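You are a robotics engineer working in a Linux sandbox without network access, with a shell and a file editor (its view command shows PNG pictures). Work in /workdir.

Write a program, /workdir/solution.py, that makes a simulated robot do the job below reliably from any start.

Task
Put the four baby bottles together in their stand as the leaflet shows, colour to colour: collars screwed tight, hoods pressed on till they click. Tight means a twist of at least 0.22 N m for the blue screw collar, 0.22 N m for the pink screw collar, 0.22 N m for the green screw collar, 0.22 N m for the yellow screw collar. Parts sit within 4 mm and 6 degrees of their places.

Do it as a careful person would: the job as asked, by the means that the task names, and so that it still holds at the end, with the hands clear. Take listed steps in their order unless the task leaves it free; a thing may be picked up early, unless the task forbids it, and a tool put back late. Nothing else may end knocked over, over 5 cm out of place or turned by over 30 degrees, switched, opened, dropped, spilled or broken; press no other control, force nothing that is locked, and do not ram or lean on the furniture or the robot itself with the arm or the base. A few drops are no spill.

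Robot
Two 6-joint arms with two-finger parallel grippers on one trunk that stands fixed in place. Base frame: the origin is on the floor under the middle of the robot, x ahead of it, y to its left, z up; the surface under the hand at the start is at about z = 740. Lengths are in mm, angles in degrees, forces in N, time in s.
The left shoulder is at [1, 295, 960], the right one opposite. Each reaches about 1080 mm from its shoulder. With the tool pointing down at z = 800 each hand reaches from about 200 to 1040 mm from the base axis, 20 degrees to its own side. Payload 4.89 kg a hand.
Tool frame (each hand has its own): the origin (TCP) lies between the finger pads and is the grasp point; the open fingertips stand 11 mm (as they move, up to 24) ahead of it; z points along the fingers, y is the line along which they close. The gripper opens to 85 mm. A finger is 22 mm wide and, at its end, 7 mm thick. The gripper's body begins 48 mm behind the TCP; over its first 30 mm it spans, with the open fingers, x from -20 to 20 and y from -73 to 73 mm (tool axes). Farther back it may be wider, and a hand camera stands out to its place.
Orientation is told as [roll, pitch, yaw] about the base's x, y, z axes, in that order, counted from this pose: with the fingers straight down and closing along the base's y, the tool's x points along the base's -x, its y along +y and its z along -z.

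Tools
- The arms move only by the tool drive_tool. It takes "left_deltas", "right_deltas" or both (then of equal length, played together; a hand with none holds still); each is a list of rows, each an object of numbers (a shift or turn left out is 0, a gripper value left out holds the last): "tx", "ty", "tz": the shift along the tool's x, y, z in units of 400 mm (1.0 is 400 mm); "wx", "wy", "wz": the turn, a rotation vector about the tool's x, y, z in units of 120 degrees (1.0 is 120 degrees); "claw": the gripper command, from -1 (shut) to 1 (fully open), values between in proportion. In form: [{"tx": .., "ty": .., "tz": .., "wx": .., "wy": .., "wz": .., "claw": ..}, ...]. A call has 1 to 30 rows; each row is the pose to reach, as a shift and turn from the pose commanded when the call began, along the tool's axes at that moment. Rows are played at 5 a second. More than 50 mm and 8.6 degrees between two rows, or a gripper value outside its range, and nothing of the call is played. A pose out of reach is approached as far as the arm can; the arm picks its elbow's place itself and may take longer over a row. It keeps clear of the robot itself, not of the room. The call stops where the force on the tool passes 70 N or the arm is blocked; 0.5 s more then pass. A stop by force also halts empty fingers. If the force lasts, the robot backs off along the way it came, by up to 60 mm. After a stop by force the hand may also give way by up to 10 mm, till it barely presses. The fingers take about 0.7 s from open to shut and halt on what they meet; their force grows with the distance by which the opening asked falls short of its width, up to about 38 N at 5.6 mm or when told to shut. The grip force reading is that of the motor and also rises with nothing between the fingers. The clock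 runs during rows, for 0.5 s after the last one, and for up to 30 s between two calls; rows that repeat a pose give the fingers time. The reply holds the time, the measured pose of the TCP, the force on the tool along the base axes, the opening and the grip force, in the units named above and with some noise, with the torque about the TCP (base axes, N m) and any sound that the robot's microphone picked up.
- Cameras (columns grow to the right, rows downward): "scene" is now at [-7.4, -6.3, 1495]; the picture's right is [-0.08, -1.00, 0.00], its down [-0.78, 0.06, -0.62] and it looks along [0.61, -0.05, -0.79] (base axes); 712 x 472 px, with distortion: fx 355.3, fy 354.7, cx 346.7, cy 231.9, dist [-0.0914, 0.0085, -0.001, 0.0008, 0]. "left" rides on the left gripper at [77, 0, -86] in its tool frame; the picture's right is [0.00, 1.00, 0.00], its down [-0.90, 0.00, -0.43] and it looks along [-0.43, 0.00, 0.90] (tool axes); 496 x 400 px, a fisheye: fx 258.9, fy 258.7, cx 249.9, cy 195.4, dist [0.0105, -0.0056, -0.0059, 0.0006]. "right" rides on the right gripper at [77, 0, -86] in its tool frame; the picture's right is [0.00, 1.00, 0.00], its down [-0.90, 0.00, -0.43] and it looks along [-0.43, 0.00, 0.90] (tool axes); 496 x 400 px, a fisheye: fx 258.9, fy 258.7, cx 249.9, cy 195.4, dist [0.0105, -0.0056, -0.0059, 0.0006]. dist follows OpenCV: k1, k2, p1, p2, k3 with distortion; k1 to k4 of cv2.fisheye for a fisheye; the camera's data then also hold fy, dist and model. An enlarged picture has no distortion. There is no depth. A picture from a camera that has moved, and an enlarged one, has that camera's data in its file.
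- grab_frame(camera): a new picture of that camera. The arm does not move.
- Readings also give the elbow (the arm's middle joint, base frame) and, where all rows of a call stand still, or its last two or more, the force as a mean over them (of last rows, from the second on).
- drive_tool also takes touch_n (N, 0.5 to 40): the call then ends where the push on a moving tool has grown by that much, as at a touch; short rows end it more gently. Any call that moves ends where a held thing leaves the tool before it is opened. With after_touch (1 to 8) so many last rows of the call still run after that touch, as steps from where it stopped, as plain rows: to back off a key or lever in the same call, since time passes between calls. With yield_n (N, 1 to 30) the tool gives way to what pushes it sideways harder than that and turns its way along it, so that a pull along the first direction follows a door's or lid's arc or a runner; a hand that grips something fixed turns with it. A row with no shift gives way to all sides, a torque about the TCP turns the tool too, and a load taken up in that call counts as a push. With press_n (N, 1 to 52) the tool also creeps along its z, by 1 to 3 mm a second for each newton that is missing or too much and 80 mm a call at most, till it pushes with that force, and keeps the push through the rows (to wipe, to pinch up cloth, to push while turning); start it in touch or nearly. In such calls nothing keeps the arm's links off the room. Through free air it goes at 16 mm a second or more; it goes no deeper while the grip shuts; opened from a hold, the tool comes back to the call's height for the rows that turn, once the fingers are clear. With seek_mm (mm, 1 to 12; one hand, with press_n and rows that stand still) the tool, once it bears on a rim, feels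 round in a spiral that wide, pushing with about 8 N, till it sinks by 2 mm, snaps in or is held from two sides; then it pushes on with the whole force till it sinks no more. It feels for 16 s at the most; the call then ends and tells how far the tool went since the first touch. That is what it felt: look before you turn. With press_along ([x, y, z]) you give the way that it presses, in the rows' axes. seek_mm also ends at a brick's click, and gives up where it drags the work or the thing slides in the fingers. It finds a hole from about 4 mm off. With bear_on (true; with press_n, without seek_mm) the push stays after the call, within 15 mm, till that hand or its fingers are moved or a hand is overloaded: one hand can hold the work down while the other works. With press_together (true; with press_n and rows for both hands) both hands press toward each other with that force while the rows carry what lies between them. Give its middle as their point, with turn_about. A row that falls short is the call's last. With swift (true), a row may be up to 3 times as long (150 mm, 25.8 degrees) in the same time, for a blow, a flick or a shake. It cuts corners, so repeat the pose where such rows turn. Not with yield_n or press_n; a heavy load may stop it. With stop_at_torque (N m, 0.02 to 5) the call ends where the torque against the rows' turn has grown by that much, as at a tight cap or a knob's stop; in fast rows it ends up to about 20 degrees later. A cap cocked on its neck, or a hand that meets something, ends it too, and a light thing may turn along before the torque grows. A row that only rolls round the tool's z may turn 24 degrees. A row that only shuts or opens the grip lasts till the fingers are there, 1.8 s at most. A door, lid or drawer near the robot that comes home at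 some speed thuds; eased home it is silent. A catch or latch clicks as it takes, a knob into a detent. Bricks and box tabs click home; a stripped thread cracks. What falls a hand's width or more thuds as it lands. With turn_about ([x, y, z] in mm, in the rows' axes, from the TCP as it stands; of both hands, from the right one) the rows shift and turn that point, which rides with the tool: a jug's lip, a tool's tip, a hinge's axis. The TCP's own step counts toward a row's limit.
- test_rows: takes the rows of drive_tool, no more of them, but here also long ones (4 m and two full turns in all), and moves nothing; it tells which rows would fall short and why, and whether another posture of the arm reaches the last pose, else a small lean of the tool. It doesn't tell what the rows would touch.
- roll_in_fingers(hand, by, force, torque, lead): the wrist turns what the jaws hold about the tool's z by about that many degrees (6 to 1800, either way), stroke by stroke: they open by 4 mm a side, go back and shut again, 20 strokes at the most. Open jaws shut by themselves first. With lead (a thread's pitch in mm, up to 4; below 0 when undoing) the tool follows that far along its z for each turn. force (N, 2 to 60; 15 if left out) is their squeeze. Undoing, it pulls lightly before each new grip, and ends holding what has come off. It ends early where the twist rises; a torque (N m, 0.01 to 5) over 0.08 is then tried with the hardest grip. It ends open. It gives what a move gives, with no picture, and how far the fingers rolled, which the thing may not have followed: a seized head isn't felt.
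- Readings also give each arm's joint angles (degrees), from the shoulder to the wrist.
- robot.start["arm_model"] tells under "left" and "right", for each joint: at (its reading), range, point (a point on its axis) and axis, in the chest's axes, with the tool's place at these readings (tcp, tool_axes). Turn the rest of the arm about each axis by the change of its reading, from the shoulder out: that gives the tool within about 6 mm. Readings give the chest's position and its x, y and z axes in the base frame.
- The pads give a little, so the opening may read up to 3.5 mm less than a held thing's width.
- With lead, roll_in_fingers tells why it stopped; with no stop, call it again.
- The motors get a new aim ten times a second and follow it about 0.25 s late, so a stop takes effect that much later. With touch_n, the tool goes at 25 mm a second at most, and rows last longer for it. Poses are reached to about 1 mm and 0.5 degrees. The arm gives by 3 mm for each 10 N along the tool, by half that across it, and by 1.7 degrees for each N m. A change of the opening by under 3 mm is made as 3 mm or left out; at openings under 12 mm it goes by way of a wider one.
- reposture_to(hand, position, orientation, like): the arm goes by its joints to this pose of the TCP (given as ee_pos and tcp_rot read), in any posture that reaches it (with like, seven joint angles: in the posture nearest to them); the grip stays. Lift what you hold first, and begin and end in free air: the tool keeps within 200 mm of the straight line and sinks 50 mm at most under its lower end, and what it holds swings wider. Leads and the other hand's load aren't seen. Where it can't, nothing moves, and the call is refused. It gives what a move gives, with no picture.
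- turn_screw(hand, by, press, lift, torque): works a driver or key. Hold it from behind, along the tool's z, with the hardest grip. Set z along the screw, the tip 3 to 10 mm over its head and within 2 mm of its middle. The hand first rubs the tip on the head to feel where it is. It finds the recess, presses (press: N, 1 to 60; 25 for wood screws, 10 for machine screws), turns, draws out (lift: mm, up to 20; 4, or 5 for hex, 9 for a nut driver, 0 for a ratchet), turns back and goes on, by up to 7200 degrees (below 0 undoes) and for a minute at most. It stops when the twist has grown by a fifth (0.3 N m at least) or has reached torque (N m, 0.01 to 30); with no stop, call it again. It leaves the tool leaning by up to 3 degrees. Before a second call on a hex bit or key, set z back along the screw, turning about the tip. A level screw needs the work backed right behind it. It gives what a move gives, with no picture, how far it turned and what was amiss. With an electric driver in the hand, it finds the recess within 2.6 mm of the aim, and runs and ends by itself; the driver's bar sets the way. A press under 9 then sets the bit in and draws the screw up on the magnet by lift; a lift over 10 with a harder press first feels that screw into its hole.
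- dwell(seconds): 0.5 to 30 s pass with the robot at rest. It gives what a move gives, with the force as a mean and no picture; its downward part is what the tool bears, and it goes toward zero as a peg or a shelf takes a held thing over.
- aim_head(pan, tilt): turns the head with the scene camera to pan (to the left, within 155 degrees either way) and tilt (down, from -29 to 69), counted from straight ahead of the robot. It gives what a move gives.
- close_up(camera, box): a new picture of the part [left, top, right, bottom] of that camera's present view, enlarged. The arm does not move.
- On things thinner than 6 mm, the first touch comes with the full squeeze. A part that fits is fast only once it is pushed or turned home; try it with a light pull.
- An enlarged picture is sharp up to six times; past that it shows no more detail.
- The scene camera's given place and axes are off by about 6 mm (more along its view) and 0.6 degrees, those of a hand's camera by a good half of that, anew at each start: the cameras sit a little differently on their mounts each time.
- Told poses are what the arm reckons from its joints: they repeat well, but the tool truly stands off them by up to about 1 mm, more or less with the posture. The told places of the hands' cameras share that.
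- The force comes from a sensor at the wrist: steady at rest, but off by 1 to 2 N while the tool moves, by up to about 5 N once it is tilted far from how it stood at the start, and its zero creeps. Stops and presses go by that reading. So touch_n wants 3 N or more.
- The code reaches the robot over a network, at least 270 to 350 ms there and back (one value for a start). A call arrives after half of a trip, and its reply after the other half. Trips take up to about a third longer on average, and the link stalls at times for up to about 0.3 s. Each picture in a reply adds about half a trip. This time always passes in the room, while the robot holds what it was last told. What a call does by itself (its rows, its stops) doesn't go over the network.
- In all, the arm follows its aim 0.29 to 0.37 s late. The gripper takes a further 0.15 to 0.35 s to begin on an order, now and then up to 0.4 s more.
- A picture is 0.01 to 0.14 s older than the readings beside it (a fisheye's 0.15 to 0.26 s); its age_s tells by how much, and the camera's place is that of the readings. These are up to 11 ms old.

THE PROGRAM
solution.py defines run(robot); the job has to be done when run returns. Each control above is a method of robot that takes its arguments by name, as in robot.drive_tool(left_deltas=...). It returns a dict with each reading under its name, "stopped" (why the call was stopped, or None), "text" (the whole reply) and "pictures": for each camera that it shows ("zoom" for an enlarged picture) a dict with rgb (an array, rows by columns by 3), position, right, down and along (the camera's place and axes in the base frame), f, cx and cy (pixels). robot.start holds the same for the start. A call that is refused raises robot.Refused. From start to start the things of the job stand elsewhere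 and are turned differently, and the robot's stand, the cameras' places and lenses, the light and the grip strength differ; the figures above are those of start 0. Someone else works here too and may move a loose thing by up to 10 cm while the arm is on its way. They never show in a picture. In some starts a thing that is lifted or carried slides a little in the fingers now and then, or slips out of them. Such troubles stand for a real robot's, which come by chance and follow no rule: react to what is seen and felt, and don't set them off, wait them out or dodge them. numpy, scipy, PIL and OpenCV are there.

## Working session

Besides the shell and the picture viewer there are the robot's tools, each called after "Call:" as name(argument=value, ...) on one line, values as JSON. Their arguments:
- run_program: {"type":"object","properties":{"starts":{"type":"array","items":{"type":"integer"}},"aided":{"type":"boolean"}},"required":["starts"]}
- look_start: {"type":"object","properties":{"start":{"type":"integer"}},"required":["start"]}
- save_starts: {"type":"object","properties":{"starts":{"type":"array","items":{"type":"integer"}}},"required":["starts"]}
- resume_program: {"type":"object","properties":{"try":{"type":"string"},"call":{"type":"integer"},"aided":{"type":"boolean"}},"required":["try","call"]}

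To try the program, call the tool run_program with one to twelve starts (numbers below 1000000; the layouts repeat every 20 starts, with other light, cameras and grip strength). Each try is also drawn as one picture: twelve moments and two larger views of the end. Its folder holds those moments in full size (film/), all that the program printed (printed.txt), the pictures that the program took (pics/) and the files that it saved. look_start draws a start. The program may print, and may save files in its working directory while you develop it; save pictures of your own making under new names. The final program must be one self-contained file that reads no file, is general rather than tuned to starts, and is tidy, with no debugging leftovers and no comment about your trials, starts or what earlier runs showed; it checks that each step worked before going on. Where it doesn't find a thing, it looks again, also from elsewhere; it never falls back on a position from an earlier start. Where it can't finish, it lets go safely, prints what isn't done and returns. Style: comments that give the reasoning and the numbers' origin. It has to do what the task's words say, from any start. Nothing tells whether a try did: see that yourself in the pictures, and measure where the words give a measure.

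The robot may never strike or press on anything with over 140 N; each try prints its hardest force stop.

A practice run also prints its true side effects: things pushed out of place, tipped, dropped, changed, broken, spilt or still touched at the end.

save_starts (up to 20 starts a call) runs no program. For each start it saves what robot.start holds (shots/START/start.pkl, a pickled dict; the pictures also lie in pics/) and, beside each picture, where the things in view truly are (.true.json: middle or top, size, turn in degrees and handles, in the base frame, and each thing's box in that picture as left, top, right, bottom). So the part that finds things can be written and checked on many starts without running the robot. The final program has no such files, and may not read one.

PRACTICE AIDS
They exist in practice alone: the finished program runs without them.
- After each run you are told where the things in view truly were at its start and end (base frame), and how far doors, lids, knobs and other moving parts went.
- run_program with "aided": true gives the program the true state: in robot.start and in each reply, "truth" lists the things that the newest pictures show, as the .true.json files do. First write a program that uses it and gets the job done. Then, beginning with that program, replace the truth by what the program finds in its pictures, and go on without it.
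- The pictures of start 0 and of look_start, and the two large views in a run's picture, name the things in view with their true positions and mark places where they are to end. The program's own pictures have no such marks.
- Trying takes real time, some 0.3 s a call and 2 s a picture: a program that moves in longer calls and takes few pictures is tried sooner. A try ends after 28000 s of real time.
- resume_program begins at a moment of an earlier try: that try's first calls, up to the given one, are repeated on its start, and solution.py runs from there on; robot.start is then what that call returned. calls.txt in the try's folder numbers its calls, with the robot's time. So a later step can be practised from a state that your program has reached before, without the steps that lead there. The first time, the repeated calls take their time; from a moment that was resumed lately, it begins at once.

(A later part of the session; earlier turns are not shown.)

```bash
cd /workdir; ls; ls dev dev/src; wc -l dev/src/*.py dev/hook.py; cat dev/build.sh; cat dev/src/a_base.py
```

```text
dev
pics
runs
shots
solution.py
start0
dev:
build.sh
col.py
col2.py
hook.py
m0.png
m1.png
m2.png
m3.png
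m4.png
mk.sh
mont.py
src
t1.py
t2.py
t3.py
t4.py
t5.py
t6.py
tr.py
v.png
vlib.py
w.png
x1.py
x2.py
x3.py
x4.py
x5.py
x6.py
x7.py
xlib.py

dev/src:
a_base.py
b_vision.py
c_arm.py
d_bench.py
e_rig.py
f_plan.py
g_job.py
  167 dev/src/a_base.py
  334 dev/src/b_vision.py
  134 dev/src/c_arm.py
  253 dev/src/d_bench.py
  213 dev/src/e_rig.py
  212 dev/src/f_plan.py
  419 dev/src/g_job.py
   79 dev/hook.py
 1811 total
#!/bin/sh
cd /workdir; cat dev/src/[a-y]_*.py > solution.py
[ "$1" = dev ] && cat dev/hook.py >> solution.py
python3 -c "import ast;ast.parse(open('solution.py').read())"; wc -l solution.py
"""Assemble four baby bottles in their stand: bottles, vents, teats, collars, hoods.

The head camera maps the table. Each hand's camera is calibrated on the stand and then
measures every part before the grasp, in the fingers and on its seat. All parts are
round, so a pose is a point and an axis. Lengths are in mm, angles in degrees.
"""
import re
from collections import Counter
from dataclasses import dataclass, replace
from itertools import product

import cv2
import numpy as np
from scipy.optimize import least_squares
from scipy.spatial.distance import cdist
from scipy.spatial.transform import Rotation

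UP = np.array([0.0, 0.0, 1.0])
AHEAD = np.array([1.0, 0.0, 0.0])
HANDS = ("left", "right")
COLOURS = ("blue", "pink", "green", "yellow")  # the rings' order along the stand (leaflet)
TABLE_Z = 740.0  # from the task; the stand's measured height corrects it
MAT = 7.0        # thickness of the mat
PLATE = 10.0     # thickness of the stand's plate, on which the bottles stand
PITCH = 78.0     # from ring to ring


def unit(v):
    return np.asarray(v, float) / (np.linalg.norm(v) + 1e-12)


def cross(a, b):
    return np.array([a[1] * b[2] - a[2] * b[1], a[2] * b[0] - a[0] * b[2], a[0] * b[1] - a[1] * b[0]])


def angle(a, b):
    return float(np.degrees(np.arccos(np.clip(unit(a) @ unit(b), -1, 1))))


def turn(vector):
    """Rotation matrix of a rotation vector given in degrees."""
    return cv2.Rodrigues(np.radians(np.asarray(vector, float)))[0]


def turn_of(matrix):
    return np.degrees(Rotation.from_matrix(matrix).as_rotvec())


def swing(a, b):
    """The shortest rotation that takes direction a to direction b."""
    pivot = cross(a, b)
    return turn((unit(pivot) if np.linalg.norm(pivot) > 1e-9 else frame(a)[:, 0]) * angle(a, b))


def frame(z, x=None):
    """Axes (as columns) with the given z, and x as near to the given one as can be."""
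    z = unit(z)
    if x is None:
        x = AHEAD if abs(z[0]) < 0.9 else UP
    x = unit(x - z * (x @ z))
    return np.column_stack([x, cross(z, x), z])


def leaning(tilt, heading):
    """The direction that leans from straight up by tilt, toward the compass heading."""
    t, h = np.radians([tilt, heading])
    return np.array([np.sin(t) * np.cos(h), np.sin(t) * np.sin(h), np.cos(t)])


SPOKES = np.array([unit(v) for v in product((-1, 0, 1), repeat=3) if any(v)])


def around(point, radius):
    """Points on a ball."""
    return point + radius * SPOKES


@dataclass
class Shape:
    """A turned part. Radii and heights were measured in enlarged side views of the parts."""
    pieces: list       # convex sections from the bottom up, each a list of (radius, height)
    marks: tuple = ()  # circles on its top that show as sharp edges
    hole: tuple = ()   # (radius seen from above, radius seen from below) of a through hole
    rests: tuple = ()  # tilts, other than upright, at which it can lie after a fall
    sunk: float = -1   # up to this height its edges do not show when it is in the stand

    def __post_init__(self):
        self.outline = np.array([p for piece in self.pieces for p in piece], float)
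        self.radius, self.height = self.outline.max(axis=0)
        # The cylinders (radius, from, to) that enclose the pieces.
        self.drums = np.array([(max(r for r, _ in piece), piece[0][1], piece[-1][1]) for piece in self.pieces])


SHAPES = {
    "ring": Shape([[(29, 0), (29, 21.3), (28.4, 22)]], marks=((24.8, 22),), hole=(25, 25), sunk=15),
    "bottle": Shape([[(21, 0), (24, 4), (24, 76), (20, 87)], [(16.6, 87), (17, 98), (16, 100)]],
                    rests=(90,), sunk=30),
    "vent": Shape([[(12, 0), (13.4, 1.5), (13.4, 9)], [(17, 9), (17, 13)], [(9.7, 13), (9.3, 16), (7.5, 18)]],
                  marks=((3.2, 18),), rests=(65, 145, 180), sunk=8.9),
    "teat": Shape([[(16.5, 0), (16.5, 3)], [(13, 3), (12, 11.5), (9.3, 17.5), (4, 24)],
                   [(4, 24), (5, 30), (4.7, 33), (2.5, 36)]], rests=(110,)),
    "collar": Shape([[(23.5, 0), (24.1, 0.8), (24.1, 11.5), (23.5, 12)], [(21, 12), (21, 19.5), (19.5, 21)]],
                    marks=((13.5, 21),), hole=(13.5, 18), rests=(90, 110, 180)),
    "hood": Shape([[(24, 0), (24, 29.5), (15, 43.5), (12, 46)]], rests=(90, 123, 180)),
}
# Height of each part's bottom over the stand's plate when it is just set on its seat.
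SEAT = {"bottle": 0.0, "vent": 91.0, "teat": 104.0, "collar": 95.5, "hood": 103.0}


@dataclass(eq=False)
class Part:
    kind: str
    colour: str       # its class in the pictures: one of COLOURS, "white" or "amber"
    pos: np.ndarray   # the middle of its bottom
    axis: np.ndarray  # from its bottom to its top

    @property
    def shape(self):
        return SHAPES[self.kind]

    @property
    def centre(self):
        return self.at(self.shape.height / 2)

    @property
    def tilt(self):
        return angle(self.axis, UP)

    @property
    def lowest(self):
        radius, height = self.shape.outline.T
        return self.pos[2] + np.min(height * self.axis[2] - radius * np.hypot(*self.axis[:2]))

    def at(self, height):
        return self.pos + height * self.axis

    def is_near(self, other):
        """Whether both may be one thing: two things keep farther apart."""
        return np.linalg.norm(self.centre - other.centre) < 20 + 0.2 * max(self.shape.height, other.shape.height)

    def moved(self, shift, rotation=np.eye(3)):
        return replace(self, pos=shift + rotation @ self.pos, axis=rotation @ self.axis)

    def turned(self, rotation):
        """The same part turned about its centre."""
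        return self.moved(self.centre - rotation @ self.centre, rotation)

    def resting(self, xy, floor, axis):
        """The same part with this axis, its centre over xy and its lowest point on floor."""
        part = replace(self, pos=np.zeros(3), axis=axis)
        return part.moved(np.r_[xy[:2] - part.centre[:2], floor - part.lowest])

    def circles(self, outline, count=64):
        """Points on the circles (radius, height) about its axis, one circle after the other."""
        phase = np.linspace(0, 2 * np.pi, count, endpoint=False)
        spokes = np.column_stack([np.cos(phase), np.sin(phase)]) @ frame(self.axis)[:, :2].T
        return np.concatenate([self.at(height) + radius * spokes for radius, height in outline])

    def __str__(self):
        return f"{self.colour} {self.kind}" if self.colour in COLOURS else self.kind


def new_part(kind, colour, pos=(0, 0, 0), axis=UP):
    colour = {"vent": "white", "teat": "amber"}.get(kind, colour)
    return Part(kind, colour, np.array(pos, float), axis)
```

```bash
cd /workdir; cat dev/src/b_vision.py
```

```text
# ---------------------------------------------------------------------------- pictures

# Each colour class is a line in the plane (ln R/G, ln B/G) of white-balanced pictures,
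# read off their histogram; shade and translucence move a colour along its line.
PALETTE = {
    "mat": [(0.18, -0.12), (0.28, -0.22)],
    "wood": [(0.14, -0.26), (0.31, -0.49)],
    "white": [(-0.04, 0.04), (0.04, -0.06)],
    "amber": [(0.27, -0.67), (0.48, -1.20)],
    "yellow": [(0.08, -0.42), (0.17, -0.70), (0.20, -2.50)],
    "green": [(-0.18, -0.18), (-1.50, -0.85)],
    "blue": [(-0.22, 0.22), (-0.50, 0.45), (-1.30, 0.75)],
    "pink": [(0.28, 0.08), (1.20, 0.45)],
}
CLASS = {name: index for index, name in enumerate([*PALETTE, "dark"])}
MAT_CHROMA = np.array([0.215, -0.155])  # the mat against the stand's white plate


def palette_table():
    """Nearest class for each chroma from -2.56 to 2.56 in steps of 0.01."""
    nearness = []
    for line in PALETTE.values():
        canvas = np.ones((512, 512), np.uint8)
        cv2.polylines(canvas, [np.int32(np.round(np.array(line) * 100 + 256))], False, 0)
        nearness.append(cv2.distanceTransform(canvas, cv2.DIST_L2, cv2.DIST_MASK_PRECISE))
    return np.argmin(nearness, axis=0).astype(np.uint8)


CLASS_OF_CHROMA = palette_table()


class Camera:
    """What has been learnt about one camera: its colour cast and its true place on its mount."""

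    def __init__(self):
        self.cast = np.zeros(2)
        self.error = np.zeros(6)  # shift (mm) and turn (degrees) in the axes of its mount


class View:
    """An enlarged, hence undistorted, picture with its camera's corrected pose."""

    def __init__(self, picture, camera, mount=np.eye(3)):
        self.camera, self.mount = camera, mount
        self.raw = cv2.GaussianBlur(np.asarray(picture["rgb"], np.float32), (0, 0), 0.9) + 1
        self.size = np.array(self.raw.shape[1::-1])
        self.f, self.middle = picture["f"], np.array([picture["cx"], picture["cy"]])
        axes = np.column_stack([picture[name] for name in ("right", "down", "along")])
        self.told = np.array(picture["position"], float), Rotation.from_matrix(axes).as_matrix()
        self.hidden = np.zeros(self.raw.shape[:2], np.uint8)  # where the robot is in the way
        self.locate()
        self.classify()

    def locate(self, error=None):
        error = self.camera.error if error is None else error
        self.eye = self.told[0] + self.mount @ error[:3]
        self.axes = turn(self.mount @ error[3:]) @ self.told[1]
        return self

    def classify(self):
        rgb = self.raw / np.float32(np.exp([self.camera.cast[0], 0, self.camera.cast[1]]))
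        self.chroma = np.log(rgb[..., ::2] / rgb[..., 1:2])
        self.value = rgb.max(axis=2)
        cell = np.clip(self.chroma * 100 + 256.5, 0, 511).astype(int)
        self.label = CLASS_OF_CHROMA[cell[..., 1], cell[..., 0]]
        # Under 30 of 255 the chroma is noise; the fingers are greys darker than 70.
        self.label[self.value < np.where(self.label == CLASS["white"], 70, 30)] = CLASS["dark"]
        # Edges are sought mostly in colour, since shadows and grain are edges of brightness.
        self.tones = rgb @ np.float32([[0.17, 1.5, 0], [0.17, -1.5, -1.5], [0.17, 0, 1.5]])
        self.memo = {}

    def has(self, colour):
        """1 where the picture has this colour, else 0."""
        if colour not in self.memo:
            mask = self.label == CLASS[colour]
            if colour == "amber":  # turns yellow where its red is overexposed
                mask |= (self.label == CLASS["yellow"]) & (self.raw[..., 0] > 243)
            self.memo[colour] = np.float32(mask)
        return self.memo[colour]

    def slopes(self, blur):
        """The steps in tone from left to right and from top to bottom, at this blur."""
        blur = round(blur * 2) / 2
        if blur not in self.memo:
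            smooth = cv2.GaussianBlur(self.tones, (0, 0), blur)
            gain = 2.5 * np.hypot(blur, 1.5) / 8  # makes a sharp step read as its height
            self.memo[blur] = [cv2.Sobel(smooth, -1, k, 1 - k, scale=gain) for k in (1, 0)]
        return self.memo[blur]

    def pixel(self, points):
        local = (points - self.eye) @ self.axes
        return self.middle + self.f * local[..., :2] / np.maximum(local[..., 2:], 1.0)

    def point(self, pixels, z):
        """Where the rays through these pixels meet the level z."""
        flat = (np.asarray(pixels, float) - self.middle) / self.f
        rays = flat @ self.axes[:, :2].T + self.axes[:, 2]
        return self.eye + rays * (z - self.eye[2]) / np.minimum(rays[..., 2:], -1e-3)

    def scale(self, point):
        """Pixels per mm at this point."""
        return self.f / max((point - self.eye) @ self.axes[:, 2], 1.0)

    def sample(self, image, pixels, outside=0, mode=cv2.INTER_LINEAR):
        grid = np.float32(pixels if pixels.ndim == 3 else pixels[None])
        found = cv2.remap(image, grid, None, mode, borderValue=outside)
        return found if pixels.ndim == 3 else found[0]

    def is_hidden(self, pixels):
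        return self.sample(self.hidden, pixels, 1, cv2.INTER_NEAREST) > 0

    def paint(self, canvas, points, origin=0, value=1):
        """Fill the picture of the convex hull of these points."""
        pixels = np.clip(self.pixel(points) - origin, -4000, 4000)
        cv2.fillConvexPoly(canvas, cv2.convexHull(np.int32(pixels * 16)), value, cv2.LINE_8, 4)

    def paint_part(self, canvas, part, origin=0, grow=0.0):
        for piece in part.shape.pieces:
            self.paint(canvas, part.circles([(r + grow, z) for r, z in piece], 24), origin)


# ---------------------------------------------------------------------------- finding parts

def match(view, evidence, guess, area):
    """Slide the guessed part's silhouette over the box `area`. Returns (quality, part).

    Quality is the share of the silhouette in the part's colour, less the share that is
    plainly something else, less the share of a band around it that has the colour too.
    """
    scale = view.scale(guess.centre)
    band = max(2, round(4 * scale))
    outline = view.pixel(guess.circles(guess.shape.outline, 16))
    low = np.floor(outline.min(axis=0)).astype(int) - 2 * band
    size = np.ceil(outline.max(axis=0)).astype(int) + 2 * band - low
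    if size.max() > 1.5 * view.size.max():
        return -1.0, guess
    body = np.zeros(size[::-1], np.float32)
    view.paint_part(body, guess, low)
    near = cv2.dilate(body, np.ones((3, 3)))
    around = cv2.dilate(near, cv2.getStructuringElement(cv2.MORPH_ELLIPSE, (2 * band + 1,) * 2)) - near
    around /= around.sum()
    facing = unit(view.eye - guess.centre) @ guess.axis
    if guess.shape.hole and abs(facing) > 0.3:
        mouth = np.zeros_like(body)
        circle = (guess.shape.hole[0], guess.shape.height) if facing > 0 else (guess.shape.hole[1], 0)
        view.paint(mouth, guess.circles([circle], 24), low)
        body *= 1 - mouth
        around += 0.4 * mouth / max(mouth.sum(), 1)
    corner = np.array(area[:2]) - size // 2
    extent = tuple(int(v) for v in np.array(area[2:]) + size)
    crop = np.float32([[1, 0, -corner[0]], [0, 1, -corner[1]]])
    own, known, spill = (cv2.warpAffine(image, crop, extent, flags=cv2.INTER_NEAREST) for image in evidence)
    body /= max(body.sum(), 1)
    in_sight = np.maximum(cv2.matchTemplate(known, body, cv2.TM_CCORR), 0.4) ** 0.55
    quality = cv2.matchTemplate(own, body, cv2.TM_CCORR) / in_sight
    _, best, _, where = cv2.minMaxLoc(quality - cv2.matchTemplate(spill, around, cv2.TM_CCORR))
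    centre = view.point(view.pixel(guess.centre) + corner + where - low, guess.centre[2])
    return best, guess.moved(centre - guess.centre)


def resting_axes(kind):
    """Every way in which the part may lie, other than upright."""
    step = 15 if kind == "bottle" else 30
    return [leaning(tilt, heading) for tilt in SHAPES[kind].rests
            for heading in (range(0, 360, step) if tilt < 180 else [0])]


def candidates(view, colour, kinds, floor, ignore):
    """Each (quality, part) that could explain a patch of this colour.

    floor(point) is the height that a part rests on; pixels in `ignore` count for nothing.
    """
    patch = (view.has(colour) > 0) & ((view.hidden | ignore) == 0)
    # Bare ground inside a silhouette refutes it; another colour may just stand in front.
    ground = (view.has("mat") + view.has("wood") > 0) & ((view.hidden | ignore) == 0)
    count, regions, boxes, middles = cv2.connectedComponentsWithStats(np.uint8(patch))
    found = []
    for index in range(1, count):
        spot = view.point(middles[index], TABLE_Z + 25)
        if boxes[index, 4] < 250 * view.scale(spot) ** 2:  # half of a vent seen on edge
            continue
        # A collar's bore has the collar's colour, but is far darker than its outside.
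        own = patch & (view.value > 0.5 * np.median(view.value[regions == index]))
        # White that goes on into the leaflet or the stand is no vent.
        spill = view.has(colour) if colour == "white" else own
        evidence = [np.float32(image) for image in (own - 0.5 * ground, patch | ground, spill)]

        def tried(kind, axis):
            guess = new_part(kind, colour).resting(spot, floor(spot), axis)
            guess = guess.resting(view.point(middles[index], guess.centre[2]), floor(spot), axis)
            quality, part = match(view, evidence, guess, boxes[index, :4])
            # Parts stand upright unless they have fallen, so a tie goes to upright.
            return quality - (0 if axis is UP else 0.05 if kind == "bottle" else 0.15), part

        upright = [tried(kind, UP) for kind in kinds]
        found += upright
        for quality, part in upright:
            if max(q for q, _ in upright) < 0.72 or (part.kind == "bottle" and quality > 0.3):
                found += [tried(part.kind, axis) for axis in resting_axes(part.kind)]
    return found


# ---------------------------------------------------------------------------- measuring parts

def edge_points(view, part):
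    """Points on the part's contours: (points, outward normals in the picture, on its outline)."""
    spacing = max(2.5, 1.2 * view.scale(part.centre))
    eye_height = (view.eye - part.pos) @ part.axis
    pieces = part.shape.pieces
    marks = [[mark] for mark in part.shape.marks if eye_height - mark[1] > 0.3 * np.linalg.norm(view.eye - part.pos)]
    hulls = []
    for loop in pieces + marks:
        points = part.circles(loop)
        pixels = view.pixel(points)
        order = cv2.convexHull(np.float32(pixels), returnPoints=False)[:, 0]
        sides = np.roll(pixels[order], -1, axis=0) - pixels[order]
        lengths = np.linalg.norm(sides, axis=1) + 1e-9
        hulls.append((points[order], pixels[order], sides[:, ::-1] * [1, -1] / lengths[:, None], lengths))
    result = []
    for index, (corners, _, normals, lengths) in enumerate(hulls):
        ends = np.cumsum(lengths)
        along = np.arange(0, ends[-1], min(spacing, ends[-1] / 30))
        side = np.minimum(np.searchsorted(ends, along, side="right"), len(ends) - 1)
        share = 1 - (ends[side] - along) / lengths[side]
        points = corners[side] + share[:, None] * (np.roll(corners, -1, axis=0) - corners)[side]
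        keep, outer = np.ones(len(points), bool), np.full(len(points), index < len(pieces))
        for other, (_, pixels, walls, _) in enumerate(hulls[:len(pieces)]):
            if index < len(pieces) and other != index:
                clear = (view.pixel(points) @ walls.T - np.sum(pixels * walls, axis=1)).max(axis=1) > 0
                outer &= clear
                if (other > index) == (eye_height > pieces[max(other, index)][0][1]):  # it is in front
                    keep &= clear
        result.append((points[keep], normals[side][keep], outer[keep]))
    return [np.concatenate(column) for column in zip(*result)]


def edge_strength(view, colour, pixels, normals, outer, blur):
    """How plainly (0 to 1) the picture has an edge at each pixel, square to its normal."""
    du, dv = (view.sample(slope, pixels) for slope in view.slopes(blur))
    across = np.linalg.norm(du * normals[:, :1] + dv * normals[:, 1:], axis=-1)
    along = np.linalg.norm(du * normals[:, 1:] - dv * normals[:, :1], axis=-1)
    strength = np.maximum(across - along, 0)
    # Beyond a true outline the part's own colour has ended. Half strength is at a step of
    # 5 in 255, about what the bare rim of a clear hood makes.
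    beyond = view.sample(view.has(colour), pixels + 3 * blur * normals)
    return strength / (strength + 5) * (1 - 0.6 * beyond * outer), across


def visible_edges(view, part, above):
    points, normals, outer = edge_points(view, part)
    pixels = view.pixel(points)
    seen = ~view.is_hidden(pixels) & ((points - part.pos) @ part.axis > above)
    return points[seen], pixels[seen], normals[seen], outer[seen], seen.mean()


def align(view, part, search, above):
    """Slide the part across the view, by up to `search` mm, onto the most edges."""
    points, pixels, normals, outer, _ = visible_edges(view, part, above)
    if len(points) < 20:
        return 0.0, part
    scale = view.scale(part.centre)
    step = max(0.6 * scale, 1.0)
    steps = np.arange(-int(search * scale / step), int(search * scale / step) + 1) * step
    shifts = np.stack(np.meshgrid(steps, steps), axis=-1).reshape(-1, 1, 2)
    score = edge_strength(view, part.colour, pixels[::2] + shifts, normals[::2], outer[::2], step)[0].mean(axis=1)
    return score.max(), part.moved(view.axes[:, :2] @ shifts[score.argmax(), 0] / scale)


def fit(part, views, prior, loose, tilt, above):
    """Pull the part's edges onto the nearest ones in the views. Returns (support, part).

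    Support is the mean strength of the edges found in place.
    """
    stiffness = np.diag(1 / np.square([*loose, *[np.radians(tilt)] * 3]))
    for reach in (1.6, 1.6, 1.2, 1.0, 0.8, 0.6, 0.6):
        normal = stiffness.copy()
        pull = stiffness @ np.r_[prior.centre - part.centre, cross(part.axis, prior.axis)]
        agree = []
        for view in views:
            points, pixels, normals, outer, share = visible_edges(view, part, above)
            if len(points) < 20:
                continue
            scale = view.scale(part.centre)
            span, blur = max(reach * scale, 2.0), max(0.22 * scale, 0.8)
            steps = np.linspace(-1.2, 1.2, 25) * span
            strength, across = edge_strength(view, part.colour, pixels + steps[:, None, None] * normals,
                                             normals, outer, blur)
            crest = (across >= np.roll(across, 1, axis=0)) & (across >= np.roll(across, -1, axis=0))
            score = (strength * crest * np.exp(-(steps[:, None] / span) ** 2))[1:-1]
            best, index = score.argmax(axis=0) + 1, np.arange(len(points))
            before, peak, after = (across[best + k, index] for k in (-1, 0, 1))
            between = np.clip(0.5 * (before - after) / np.minimum(before + after - 2 * peak, -1e-6), -0.5, 0.5)
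            offset, trust = steps[best] + 0.1 * span * between, (strength * crest)[best, index]
            # Pixels along the normal per mm of each point's motion, then per change of pose.
            local = np.column_stack([view.f * normals, -np.sum(normals * (pixels - view.middle), axis=1)])
            slope = local @ view.axes.T / ((points - view.eye) @ view.axes[:, 2:])
            slope = np.hstack([slope, np.cross(points - part.centre, slope)])
            # Neighbouring points share their errors, so they count as 25 good to 0.12 mm.
            weight = trust ** 2 / (1 + (offset / (0.4 * span)) ** 2) * 25 * share / len(points)
            weight /= max(0.12 * scale, 0.3) ** 2
            normal += slope.T @ (slope * weight[:, None])
            pull += slope.T @ (offset * weight)
            agree.append(np.mean(trust * np.exp(-(offset / max(0.5 * scale, 1.2)) ** 2)))
        if not agree:
            return 0.0, part
        change = np.linalg.solve(normal, pull)
        change /= max(1, np.linalg.norm(change[3:]) / 0.12, np.linalg.norm(change[:3]) / 6)
        part = part.turned(turn(np.degrees(change[3:]))).moved(change[:3])
    return float(np.mean(agree)), part


def measure(prior, views, loose=(8, 8, 1.5), tilt=20.0, search=5.0, above=-1.0):
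    """The pose near `prior` that best explains the views' edges. Returns (support, part).

    `loose` (mm along the base axes) and `tilt` say how wrong the prior may be, `search` (mm)
    how far off its edges may be. Edges under the height `above` on the part are left out.
    """
    def oddness(part):
        shift = np.sum(((part.centre - prior.centre) / loose) ** 2)
        return 0.01 * (shift + 2 * (angle(part.axis, prior.axis) / tilt) ** 2)

    view = views[-1]
    ray = unit(prior.centre - view.eye)
    depth = 1 / np.linalg.norm(ray / loose)
    guesses = [prior.moved(k * depth * ray) for k in ((0, -1.2, 1.2) if depth > 3 else (0,))]
    # Neighbouring guesses differ by about 2 mm at the part's ends, which fit can bridge.
    step = 130 / max(prior.shape.height / 2, 12)
    for lean in np.arange(step, min(1.8 * tilt, 3.5 * step), step):
        for heading in np.linspace(0, 360, round(5 * lean / step), endpoint=False):
            guesses.append(prior.turned(swing(prior.axis, frame(prior.axis) @ leaning(lean, heading))))
    aligned = sorted((align(view, guess, search, above) for guess in guesses),
                     key=lambda item: oddness(item[1]) - item[0])
    fits = [fit(part, views, prior, loose, tilt, above) for _, part in aligned[:4]]
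    return min(fits, key=lambda item: oddness(item[1]) - item[0])
```

```bash
cd /workdir; cat dev/src/c_arm.py dev/src/d_bench.py
```

```text
# ---------------------------------------------------------------------------- the arms

# Link lengths and joint ranges follow robot.start["arm_model"].
SIDE = {"left": 1, "right": -1}
BASE = {hand: np.array([60.0, 420.0 * side, 960.0]) for hand, side in SIDE.items()}
UPPER_ARM, FOREARM, WRIST, HAND_LENGTH, OFFSET = 425.0, 392.0, 100.0, 242.0, 134.0
DOWN = np.diag([-1.0, 1.0, -1.0])     # the tool's axes at roll, pitch and yaw zero
EYE = np.array([77.0, 0.0, -86.0])    # a hand's camera, in the tool's frame
GAZE = np.array([-0.43, 0.0, 0.903])


@dataclass(eq=False)
class Pose:
    """One pose of a tool, or many along a first axis."""
    pos: np.ndarray
    rot: np.ndarray

    def __getitem__(self, index):
        return Pose(self.pos[index], self.rot[index])

    def shifted(self, shift):
        return Pose(self.pos + shift, self.rot)

    def backed(self, distance):
        return self.shifted(-distance * self.rot[..., 2])

    def to_base(self, part):
        return part.moved(self.pos, self.rot)

    def to_tool(self, part):
        return part.moved(-self.rot.T @ self.pos, self.rot.T)


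def stacked(poses):
    return Pose(np.vstack([p.pos for p in poses]), np.concatenate([p.rot.reshape(-1, 3, 3) for p in poses]))


def fingertip(gap):
    """How far the fingertips stand ahead of the TCP: they swing on 57.5 mm links."""
    return np.sqrt(57.5 ** 2 - (gap / 2 - 5.5) ** 2) - 33


class Posture:
    """The elbow-up postures of one arm for many poses of its tool."""

    def __init__(self, hand, poses):
        side, self.base, self.poses = SIDE[hand], BASE[hand], poses
        along = poses.rot[..., 2]
        self.wrist = poses.pos - HAND_LENGTH * along
        out = self.wrist - self.base
        span = np.maximum(np.hypot(out[:, 0], out[:, 1]), OFFSET + 1)
        heading = np.arctan2(out[:, 1], out[:, 0]) + side * np.arcsin(OFFSET / span)
        forward = np.column_stack([np.cos(heading), np.sin(heading), 0 * heading])
        self.inward = side * np.cross(forward, UP)
        self.hinge = side * np.cross(self.inward, along)
        upright = np.linalg.norm(self.hinge, axis=1)
        self.hinge /= upright[:, None] + 1e-9
        out = out - WRIST * self.hinge
        far = np.sum(out * forward, axis=1)
        reach = np.hypot(far, out[:, 2])
        bend = np.arccos(np.clip((reach ** 2 - UPPER_ARM ** 2 - FOREARM ** 2) / (2 * UPPER_ARM * FOREARM), -1, 1))
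        lean = np.arctan2(far, out[:, 2]) - np.arctan2(FOREARM * np.sin(bend), UPPER_ARM + FOREARM * np.cos(bend))
        self.elbow = self.base + UPPER_ARM * (np.sin(lean)[:, None] * forward + np.cos(lean)[:, None] * UP)
        pitch = np.degrees(lean + bend + np.arctan2(self.hinge[:, 2], np.sum(self.hinge * forward, axis=1)))
        # The last joint's angle: from the wrist's hinge to the tool's -x, about the tool's z.
        self.roll = np.degrees(np.arctan2(np.sum(self.hinge * poses.rot[..., 1], axis=1),
                                          -np.sum(self.hinge * poses.rot[..., 0], axis=1)))
        # What is left to the nearest limit, in degrees or, for the reach, in steps of 3 mm.
        self.spare = np.min([(UPPER_ARM + FOREARM - 6 - reach) / 3, 155 - np.degrees(bend), pitch + 55,
                             250 - pitch, np.degrees(np.arcsin(np.minimum(upright, 1))) - 25,
                             168 - np.abs(self.roll), 100 - np.abs(np.degrees(heading)), (span - 230) / 3], axis=0)

    def links(self):
        """The arm down to the wrist as balls: (centres, radii)."""
        hub = self.wrist - WRIST * self.hinge
        shoulder = self.base + 0 * hub
        bars = [(shoulder + 138 * self.inward, self.elbow + 138 * self.inward, 58, 9),
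                (self.elbow + 145 * self.inward, self.elbow, 62, 3),
                (self.elbow, hub - 127 * self.inward, 44, 9),
                (hub - 150 * self.inward, hub, 46, 5),
                (hub - 20 * self.hinge, self.wrist, 44, 4),
                (self.wrist - 20 * self.poses.rot[..., 2], self.poses.backed(105).pos, 42, 6)]
        return (np.concatenate([np.linspace(a, b, count, axis=1) for a, b, _, count in bars], axis=1),
                np.concatenate([[radius] * count for _, _, radius, count in bars]))


def hand_balls(gap):
    """Fingers, palm and camera as rows of (x, y, z, radius) in the tool's frame."""
    inner, tip = gap / 2, fingertip(gap)
    finger = [(x, inner + 3.5, tip - back, 3.5) for x in (-8, 0, 8) for back in (3, 9)]
    finger += [(x, inner + 6.5, tip - back, 7) for x in (-5, 5) for back in (13, 23, 33)]
    finger += [(x, inner + out, tip - back, 9) for x in (-9, 9) for out, back in ((14, 41), (25, 52))]
    finger += [(x, 0.5 * inner + 39, z, 12) for x in (-8, 8) for z in (-55, -70, -85)] + [(0, 28, -68, 21)]
    rest = [(0, 0, -68, 21), (83, 0, -101, 26), (52, 0, -110, 17), (-38, 0, -95, 20), (-38, 0, -116, 20)]
    return np.vstack([finger, np.multiply(finger, [1, -1, 1, 1]), rest])


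def part_balls(part):
    """A part's skin as rows of (x, y, z, radius)."""
    shape = part.shape
    heights = np.linspace(0, shape.height, int(shape.height / 12) + 2)
    points = part.circles([*zip(np.interp(heights, *shape.outline.T[::-1]), heights), *shape.drums[:, [0, 1]]], 10)
    return np.column_stack([points, np.zeros(len(points))])


def body_balls(posture, gap, held=None):
    """Arm, hand and held part (in the tool's frame) as balls: (centres, radii)."""
    local = hand_balls(gap) if held is None else np.vstack([hand_balls(gap), part_balls(held)])
    centres, radii = posture.links()
    placed = posture.poses.pos[:, None] + local[:, :3] @ posture.poses.rot.transpose(0, 2, 1)
    return np.concatenate([centres, placed], axis=1), np.r_[radii, local[:, 3]]


def line(start, end, step=25.0):
    """Poses along the straight way from start to end."""
    swivel = turn_of(start.rot.T @ end.rot)
    count = int(max(np.linalg.norm(end.pos - start.pos) / step, np.linalg.norm(swivel) / 3.6) + 1)
    shares = np.arange(1, count + 1)[:, None] / count
    return Pose(start.pos + shares * (end.pos - start.pos),
                start.rot @ Rotation.from_rotvec(np.radians(shares * swivel)).as_matrix())


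def sweep(hand, start, end):
    """Like line, but the tool turns the way round that keeps its last joint in range."""
    rolls = Posture(hand, stacked([start, end])).roll
    swivel = turn_of(swing(start.rot[:, 2], end.rot[:, 2]))
    count = int(max(np.linalg.norm(end.pos - start.pos) / 21, np.hypot(np.ptp(rolls), np.linalg.norm(swivel)) / 2.4) + 1)
    shares = np.arange(1, count + 1)[:, None] / count
    poses = Pose(start.pos + shares * (end.pos - start.pos),
                 Rotation.from_rotvec(np.radians(shares * swivel)).as_matrix() @ start.rot)
    lacking = rolls[0] + shares * (rolls[1] - rolls[0]) - Posture(hand, poses).roll[:, None]
    return Pose(poses.pos, poses.rot @ Rotation.from_rotvec(np.radians(lacking * UP)).as_matrix())


# ---------------------------------------------------------------------------- the table

CELL = 4.0  # of the maps seen from above
GRID = np.stack(np.meshgrid(np.arange(100, 1500, CELL), np.arange(-1100, 1100, CELL), indexing="ij"), axis=-1)
PLATE_HALF = (158.0, 44.0)
# The leaflet is an A3 board that leans back by 29 degrees, so its top is 144 behind its foot.
LEAFLET_WIDTH, LEAFLET_BACK, LEAFLET_HEIGHT = 420.0, 144.0, 260.0


class NotDone(Exception):
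    """A step that cannot be finished."""


class Patch:
    """A rectangle on the level; heading is that of its first axis."""

    def __init__(self, centre, heading, half):
        self.centre, self.heading, self.half = np.array(centre[:2], float), heading, np.array(half, float)
        self.axes = turn(heading * UP)[:2, :2]

    def local(self, points):
        return (points[..., :2] - self.centre) @ self.axes

    def place(self, along, across, z):
        return np.r_[self.centre + self.axes @ [along, across], z]

    def beyond(self, points):
        """How far the points lie outside; negative inside."""
        return (np.abs(self.local(points)) - self.half).max(axis=-1)

    def corners(self, z, grow=0.0):
        return np.array([self.place(*((self.half + grow) * sign), z) for sign in product((-1, 1), repeat=2)])


def from_above(view, mask, z):
    """Map of a mask, for things at the level z."""
    pixels = view.pixel(np.dstack([GRID, np.full(GRID.shape[:2], z)]))
    return view.sample(np.float32(mask) * (view.hidden == 0), pixels)


def largest(mask, gaps, thin):
    """The largest region of a map, with gaps closed and thin parts cut off (sizes in mm)."""
    mask = np.uint8(mask)
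    for operation, size in ((cv2.MORPH_CLOSE, gaps), (cv2.MORPH_OPEN, thin)):
        mask = cv2.morphologyEx(mask, operation, np.ones((2 * round(size / CELL / 2) + 1,) * 2))
    count, regions, boxes, _ = cv2.connectedComponentsWithStats(mask)
    if count < 2:
        raise NotDone("the table, the mat or the leaflet is not in view")
    return regions == 1 + np.argmax(boxes[1:, 4])


def guess_cast(view):
    """The colour cast that puts most pixels on mat, wood and white at once."""
    chroma = view.chroma[(view.value > 50) & (view.hidden == 0)] + view.camera.cast
    counts = np.histogram2d(*chroma.T, bins=200, range=[[-1, 1], [-1, 1]])[0]
    counts = cv2.GaussianBlur(counts, (0, 0), 3)
    anchors = [np.round(np.mean(PALETTE[name], axis=0) * 100).astype(int) + 70 for name in ("mat", "wood", "white")]
    score = np.prod([counts[a:a + 61, b:b + 61] for a, b in anchors], axis=0)
    return (np.array(np.unravel_index(score.argmax(), score.shape)) - 30) / 100


class Bench:
    """All that is known of the table and the things on it."""

    def __init__(self):
        self.table = self.mat = self.leaflet = self.plate = None
        self.loose = []
        self.stacks = {}  # for each colour its ring and the parts that sit in it so far

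    def map_table(self, view):
        """Find the mat, the table and the leaflet in a picture of the whole table."""
        mat = largest(from_above(view, view.has("mat"), TABLE_Z + MAT) > 0.5, 0, 30)
        centre, size, heading = cv2.minAreaRect(np.float32(GRID[mat]))
        heading = (heading + 45) % 90 - 45
        self.mat = Patch(centre, heading, (min(size) / 2 + CELL / 2, max(size) / 2 + CELL / 2))
        local = self.mat.local(GRID)
        wood = from_above(view, view.has("wood"), TABLE_Z) > 0.5
        top = largest((wood | (self.mat.beyond(GRID) < 0)) & (local[..., 0] > -self.mat.half[0] - 60), 12, 30)
        # Things hide bits of the table's edges, so each is taken where most rows end. The
        # mat lies in the middle of its width, and the right edge is the clear one.
        ahead, across = (np.ma.array(local[..., axis], mask=~top) for axis in (0, 1))
        near = np.percentile(ahead.min(axis=0).compressed(), 25)
        far = np.percentile(ahead.max(axis=0).compressed(), 75)
        right = np.percentile(across.min(axis=1).compressed(), 25)
        self.table = Patch(self.mat.place((near + far) / 2, 0, 0), heading, ((far - near) / 2, -right))
        self.find_leaflet(view)

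    def find_leaflet(self, view):
        """Fit the board's foot and lower sides to the big white patch behind the mat."""
        white = from_above(view, view.has("white"), TABLE_Z) > 0.5
        board = largest(white & (self.table.beyond(GRID) < -20) & (self.mat.beyond(GRID) > -10), 28, 80)
        foot = GRID[board.argmax(axis=0), np.arange(board.shape[1])][board.any(axis=0)]
        foot = np.median(foot[foot[:, 0] < np.median(foot[:, 0]) + 25], axis=0)
        shifts = np.array(list(product(np.arange(-21, 22, 3), np.arange(-60, 61, 3), [0])))[:, None]
        slope = unit([LEAFLET_BACK, 0, LEAFLET_HEIGHT])

        def border(inset):
            half = LEAFLET_WIDTH / 2 - inset
            return np.array([inset * slope + [0, y, 0] for y in np.linspace(-200, 200, 40)]
                            + [up * slope + [0, y, 0] for y in (-half, half) for up in range(10, 130, 8)])

        best = -2.0, None
        for heading in range(-15, 16):
            rotation = turn(heading * UP)
            inside, outside = (view.sample(view.has("white"), view.pixel(
                np.r_[foot, TABLE_Z] + shifts + border(inset) @ rotation.T)).mean(axis=1) for inset in (4, -4))
            score = inside - outside
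            if score.max() > best[0]:
                centre = foot + (shifts[score.argmax(), 0] + rotation[:, 0] * LEAFLET_BACK / 2)[:2]
                best = score.max(), Patch(centre, heading, (LEAFLET_BACK / 2, LEAFLET_WIDTH / 2))
        self.leaflet = best[1]

    def balance(self, view):
        """Take the camera's colour cast from the mat."""
        on_mat = GRID[self.mat.beyond(GRID) < -15]
        pixels = view.pixel(np.column_stack([on_mat, np.full(len(on_mat), TABLE_Z + MAT)]))
        pixels = pixels[~view.is_hidden(pixels) & (view.sample(view.value, pixels) > 35)]
        if len(pixels) > 200:
            view.camera.cast += np.median(view.sample(view.chroma, pixels), axis=0) - MAT_CHROMA
            view.classify()

    def find_stand(self, view):
        """Find the white plate with its four rings, empty or full."""
        floor = TABLE_Z + MAT + PLATE
        spoke = CELL * np.hypot(*np.mgrid[-12:13, -12:13])
        wall, around = (np.float32(band / band.sum()) for band in (abs(spoke - 26) < 4, abs(spoke - 39) < 4))
        white = cv2.filter2D(from_above(view, view.has("white"), floor), -1, around)
        rings = [cv2.filter2D(from_above(view, view.has(colour), floor + 20), -1, wall - 0.5 * around) + 0.5 * white
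                 for colour in COLOURS]
        best, on_table = (0.0, None), self.table.beyond(GRID) < 0
        for heading in range(0, 360, 2):
            step = leaning(90, heading)[:2] * PITCH / CELL
            score = on_table * sum(
                np.roll(ring, np.round((1.5 - k) * step).astype(int), (0, 1)) for k, ring in enumerate(rings))
            if score.max() > best[0]:
                best = score.max(), Patch(GRID.reshape(-1, 2)[score.argmax()], heading, PLATE_HALF)
        if best[0] < 2:  # of 6
            raise NotDone("the stand is not in view")
        self.set_stand(best[1])

    def set_stand(self, plate):
        """Put the stand there, with all that sits in it."""
        self.plate = plate
        for index, colour in enumerate(COLOURS):
            ring = new_part("ring", colour, plate.place((index - 1.5) * PITCH, 0, TABLE_Z + MAT + PLATE))
            stack = self.stacks.get(colour, [ring])
            self.stacks[colour] = [part.moved(ring.pos - stack[0].pos) for part in stack]

    def floor(self, point):
        """The height on which a thing at this place rests."""
        if self.plate.beyond(point) < 0:
            return TABLE_Z + MAT + PLATE
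        return TABLE_Z + (MAT if self.mat.beyond(point) < 0 else 0)

    @property
    def seated(self):
        return [part for stack in self.stacks.values() for part in stack]

    def wanted(self, colour):
        """The kinds of the parts in this colour class that are not in the stand yet."""
        kinds = {"white": ["vent"] * 4, "amber": ["teat"] * 4}.get(colour, ["bottle", "collar", "hood"])
        return list((Counter(kinds) - Counter(part.kind for part in self.seated if part.colour == colour)).elements())

    def fixtures(self, view, colour):
        """Where the picture shows things, other than loose parts, that may have this colour."""
        mask = np.ones_like(view.hidden)
        view.paint(mask, self.table.corners(TABLE_Z, -4), value=0)
        board = self.leaflet.corners(TABLE_Z, 5)
        board[2:, 2] += LEAFLET_HEIGHT + 10
        view.paint(mask, board)
        if colour == "white":
            view.paint(mask, np.vstack([self.plate.corners(TABLE_Z + MAT + k * PLATE, 4) for k in (0, 1)]))
        for part in self.seated:
            view.paint_part(mask, part, grow=3)
        return mask

    def update(self, view):
        """Bring the list of loose parts into line with this picture."""
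        covered = np.zeros_like(view.hidden)  # by the parts found so far
        plain = view.has("mat") + view.has("wood") + view.has("white") > 0
        # The rims of clear parts look white or amber, so those classes come last.
        for colour in (*COLOURS, "amber", "white"):
            ignore = self.fixtures(view, colour) | (0 if colour in COLOURS else covered)
            blind = view.hidden | ignore | ~(plain | (view.has(colour) > 0))
            known = [part for part in self.loose if part.colour == colour]
            in_sight = [part for part in known if view.sample(
                blind, view.pixel(part.circles(part.shape.outline, 12)), 1, cv2.INTER_NEAREST).mean() < 0.25]
            wanted, found = self.wanted(colour), []

            def merit(option):
                """A large part explains more; one that is known to lie elsewhere is unlikely."""
                quality, part = option
                if any(old.kind == part.kind and old.is_near(part) for old in known):
                    quality += 0.15
                elif sum(old.kind == part.kind and old not in in_sight for old in known) >= wanted.count(part.kind):
                    quality -= 0.2
                return (quality - 0.38) * (part.shape.height + 40)

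            while options := candidates(view, colour, set(wanted), self.floor, ignore):
                best = max(options, key=merit)
                if merit(best) < 0:
                    break
                found.append(best[1])
                wanted.remove(best[1].kind)
                for mask in (ignore, covered):
                    view.paint_part(mask, best[1], grow=2)
            gone = in_sight + [old for old in known if any(old.is_near(new) for new in found)]
            self.loose = [part for part in self.loose if part not in gone] + found

    def clearance(self, centres, radii, skip=()):
        """For each pose, how far its balls stay from (the floor, all else)."""
        z = centres[..., 2]
        # The mat's edge is known to a few mm only, and a guarded move can feel it.
        floor = TABLE_Z + MAT * (self.mat.beyond(centres) < -8)
        beside = np.maximum(self.table.beyond(centres) - 40, 0)
        # Walls rise at the table's far and right edges; the trunk reaches to x = 130.
        walls = np.min(self.table.half - self.table.local(centres) * [1, -1], axis=-1)
        trunk = np.maximum(centres[..., 0] - 130, np.abs(centres[..., 1]) - 150) + 100 * (radii > 50)
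        back, side = np.moveaxis(self.leaflet.local(centres), -1, 0)
        face = (z - TABLE_Z) * LEAFLET_BACK - (back + LEAFLET_BACK / 2) * LEAFLET_HEIGHT
        leaflet = np.max([face / np.hypot(LEAFLET_BACK, LEAFLET_HEIGHT), np.abs(side) - self.leaflet.half[1],
                          z - TABLE_Z - LEAFLET_HEIGHT, back - LEAFLET_BACK], axis=0) - 5
        plate = np.maximum(self.plate.beyond(centres), z - TABLE_Z - MAT - PLATE)
        ground = np.minimum(np.maximum(z - floor, beside), plate) - radii
        room = (np.min([walls, trunk, leaflet], axis=0) - radii).min(axis=1)
        for part in self.loose + self.seated:
            if part not in skip:
                room = np.minimum(room, distance_to(part, centres, radii))
        return ground.min(axis=1), room


def distance_to(part, centres, radii):
    """For each pose, how far its balls stay from the part; at most 60 is told."""
    out = centres - part.pos
    height = out @ part.axis
    square = np.einsum("ijk,ijk->ij", out, out)
    near = square < (part.shape.height + part.shape.radius + 60 + radii) ** 2
    height, spoke = height[near], np.sqrt(np.maximum(square[near] - height[near] ** 2, 0))
    gaps = np.full(near.shape, np.inf)
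    for radius, low, high in part.shape.drums:
        side, end = spoke - radius, np.maximum(low - height, height - high)
        gap = np.hypot(np.maximum(side, 0), np.maximum(end, 0)) + np.minimum(np.maximum(side, end), 0)
        gaps[near] = np.minimum(gaps[near], gap)
    return np.minimum((gaps - radii).min(axis=1), 60)


def hide_balls(view, centres, radii):
    """Mark where these balls of the robot cover the picture."""
    for centre, radius in zip(centres, radii):
        if (centre - view.eye) @ view.axes[:, 2] > radius + 5:
            view.paint(view.hidden, around(centre, 1.06 * radius))
```

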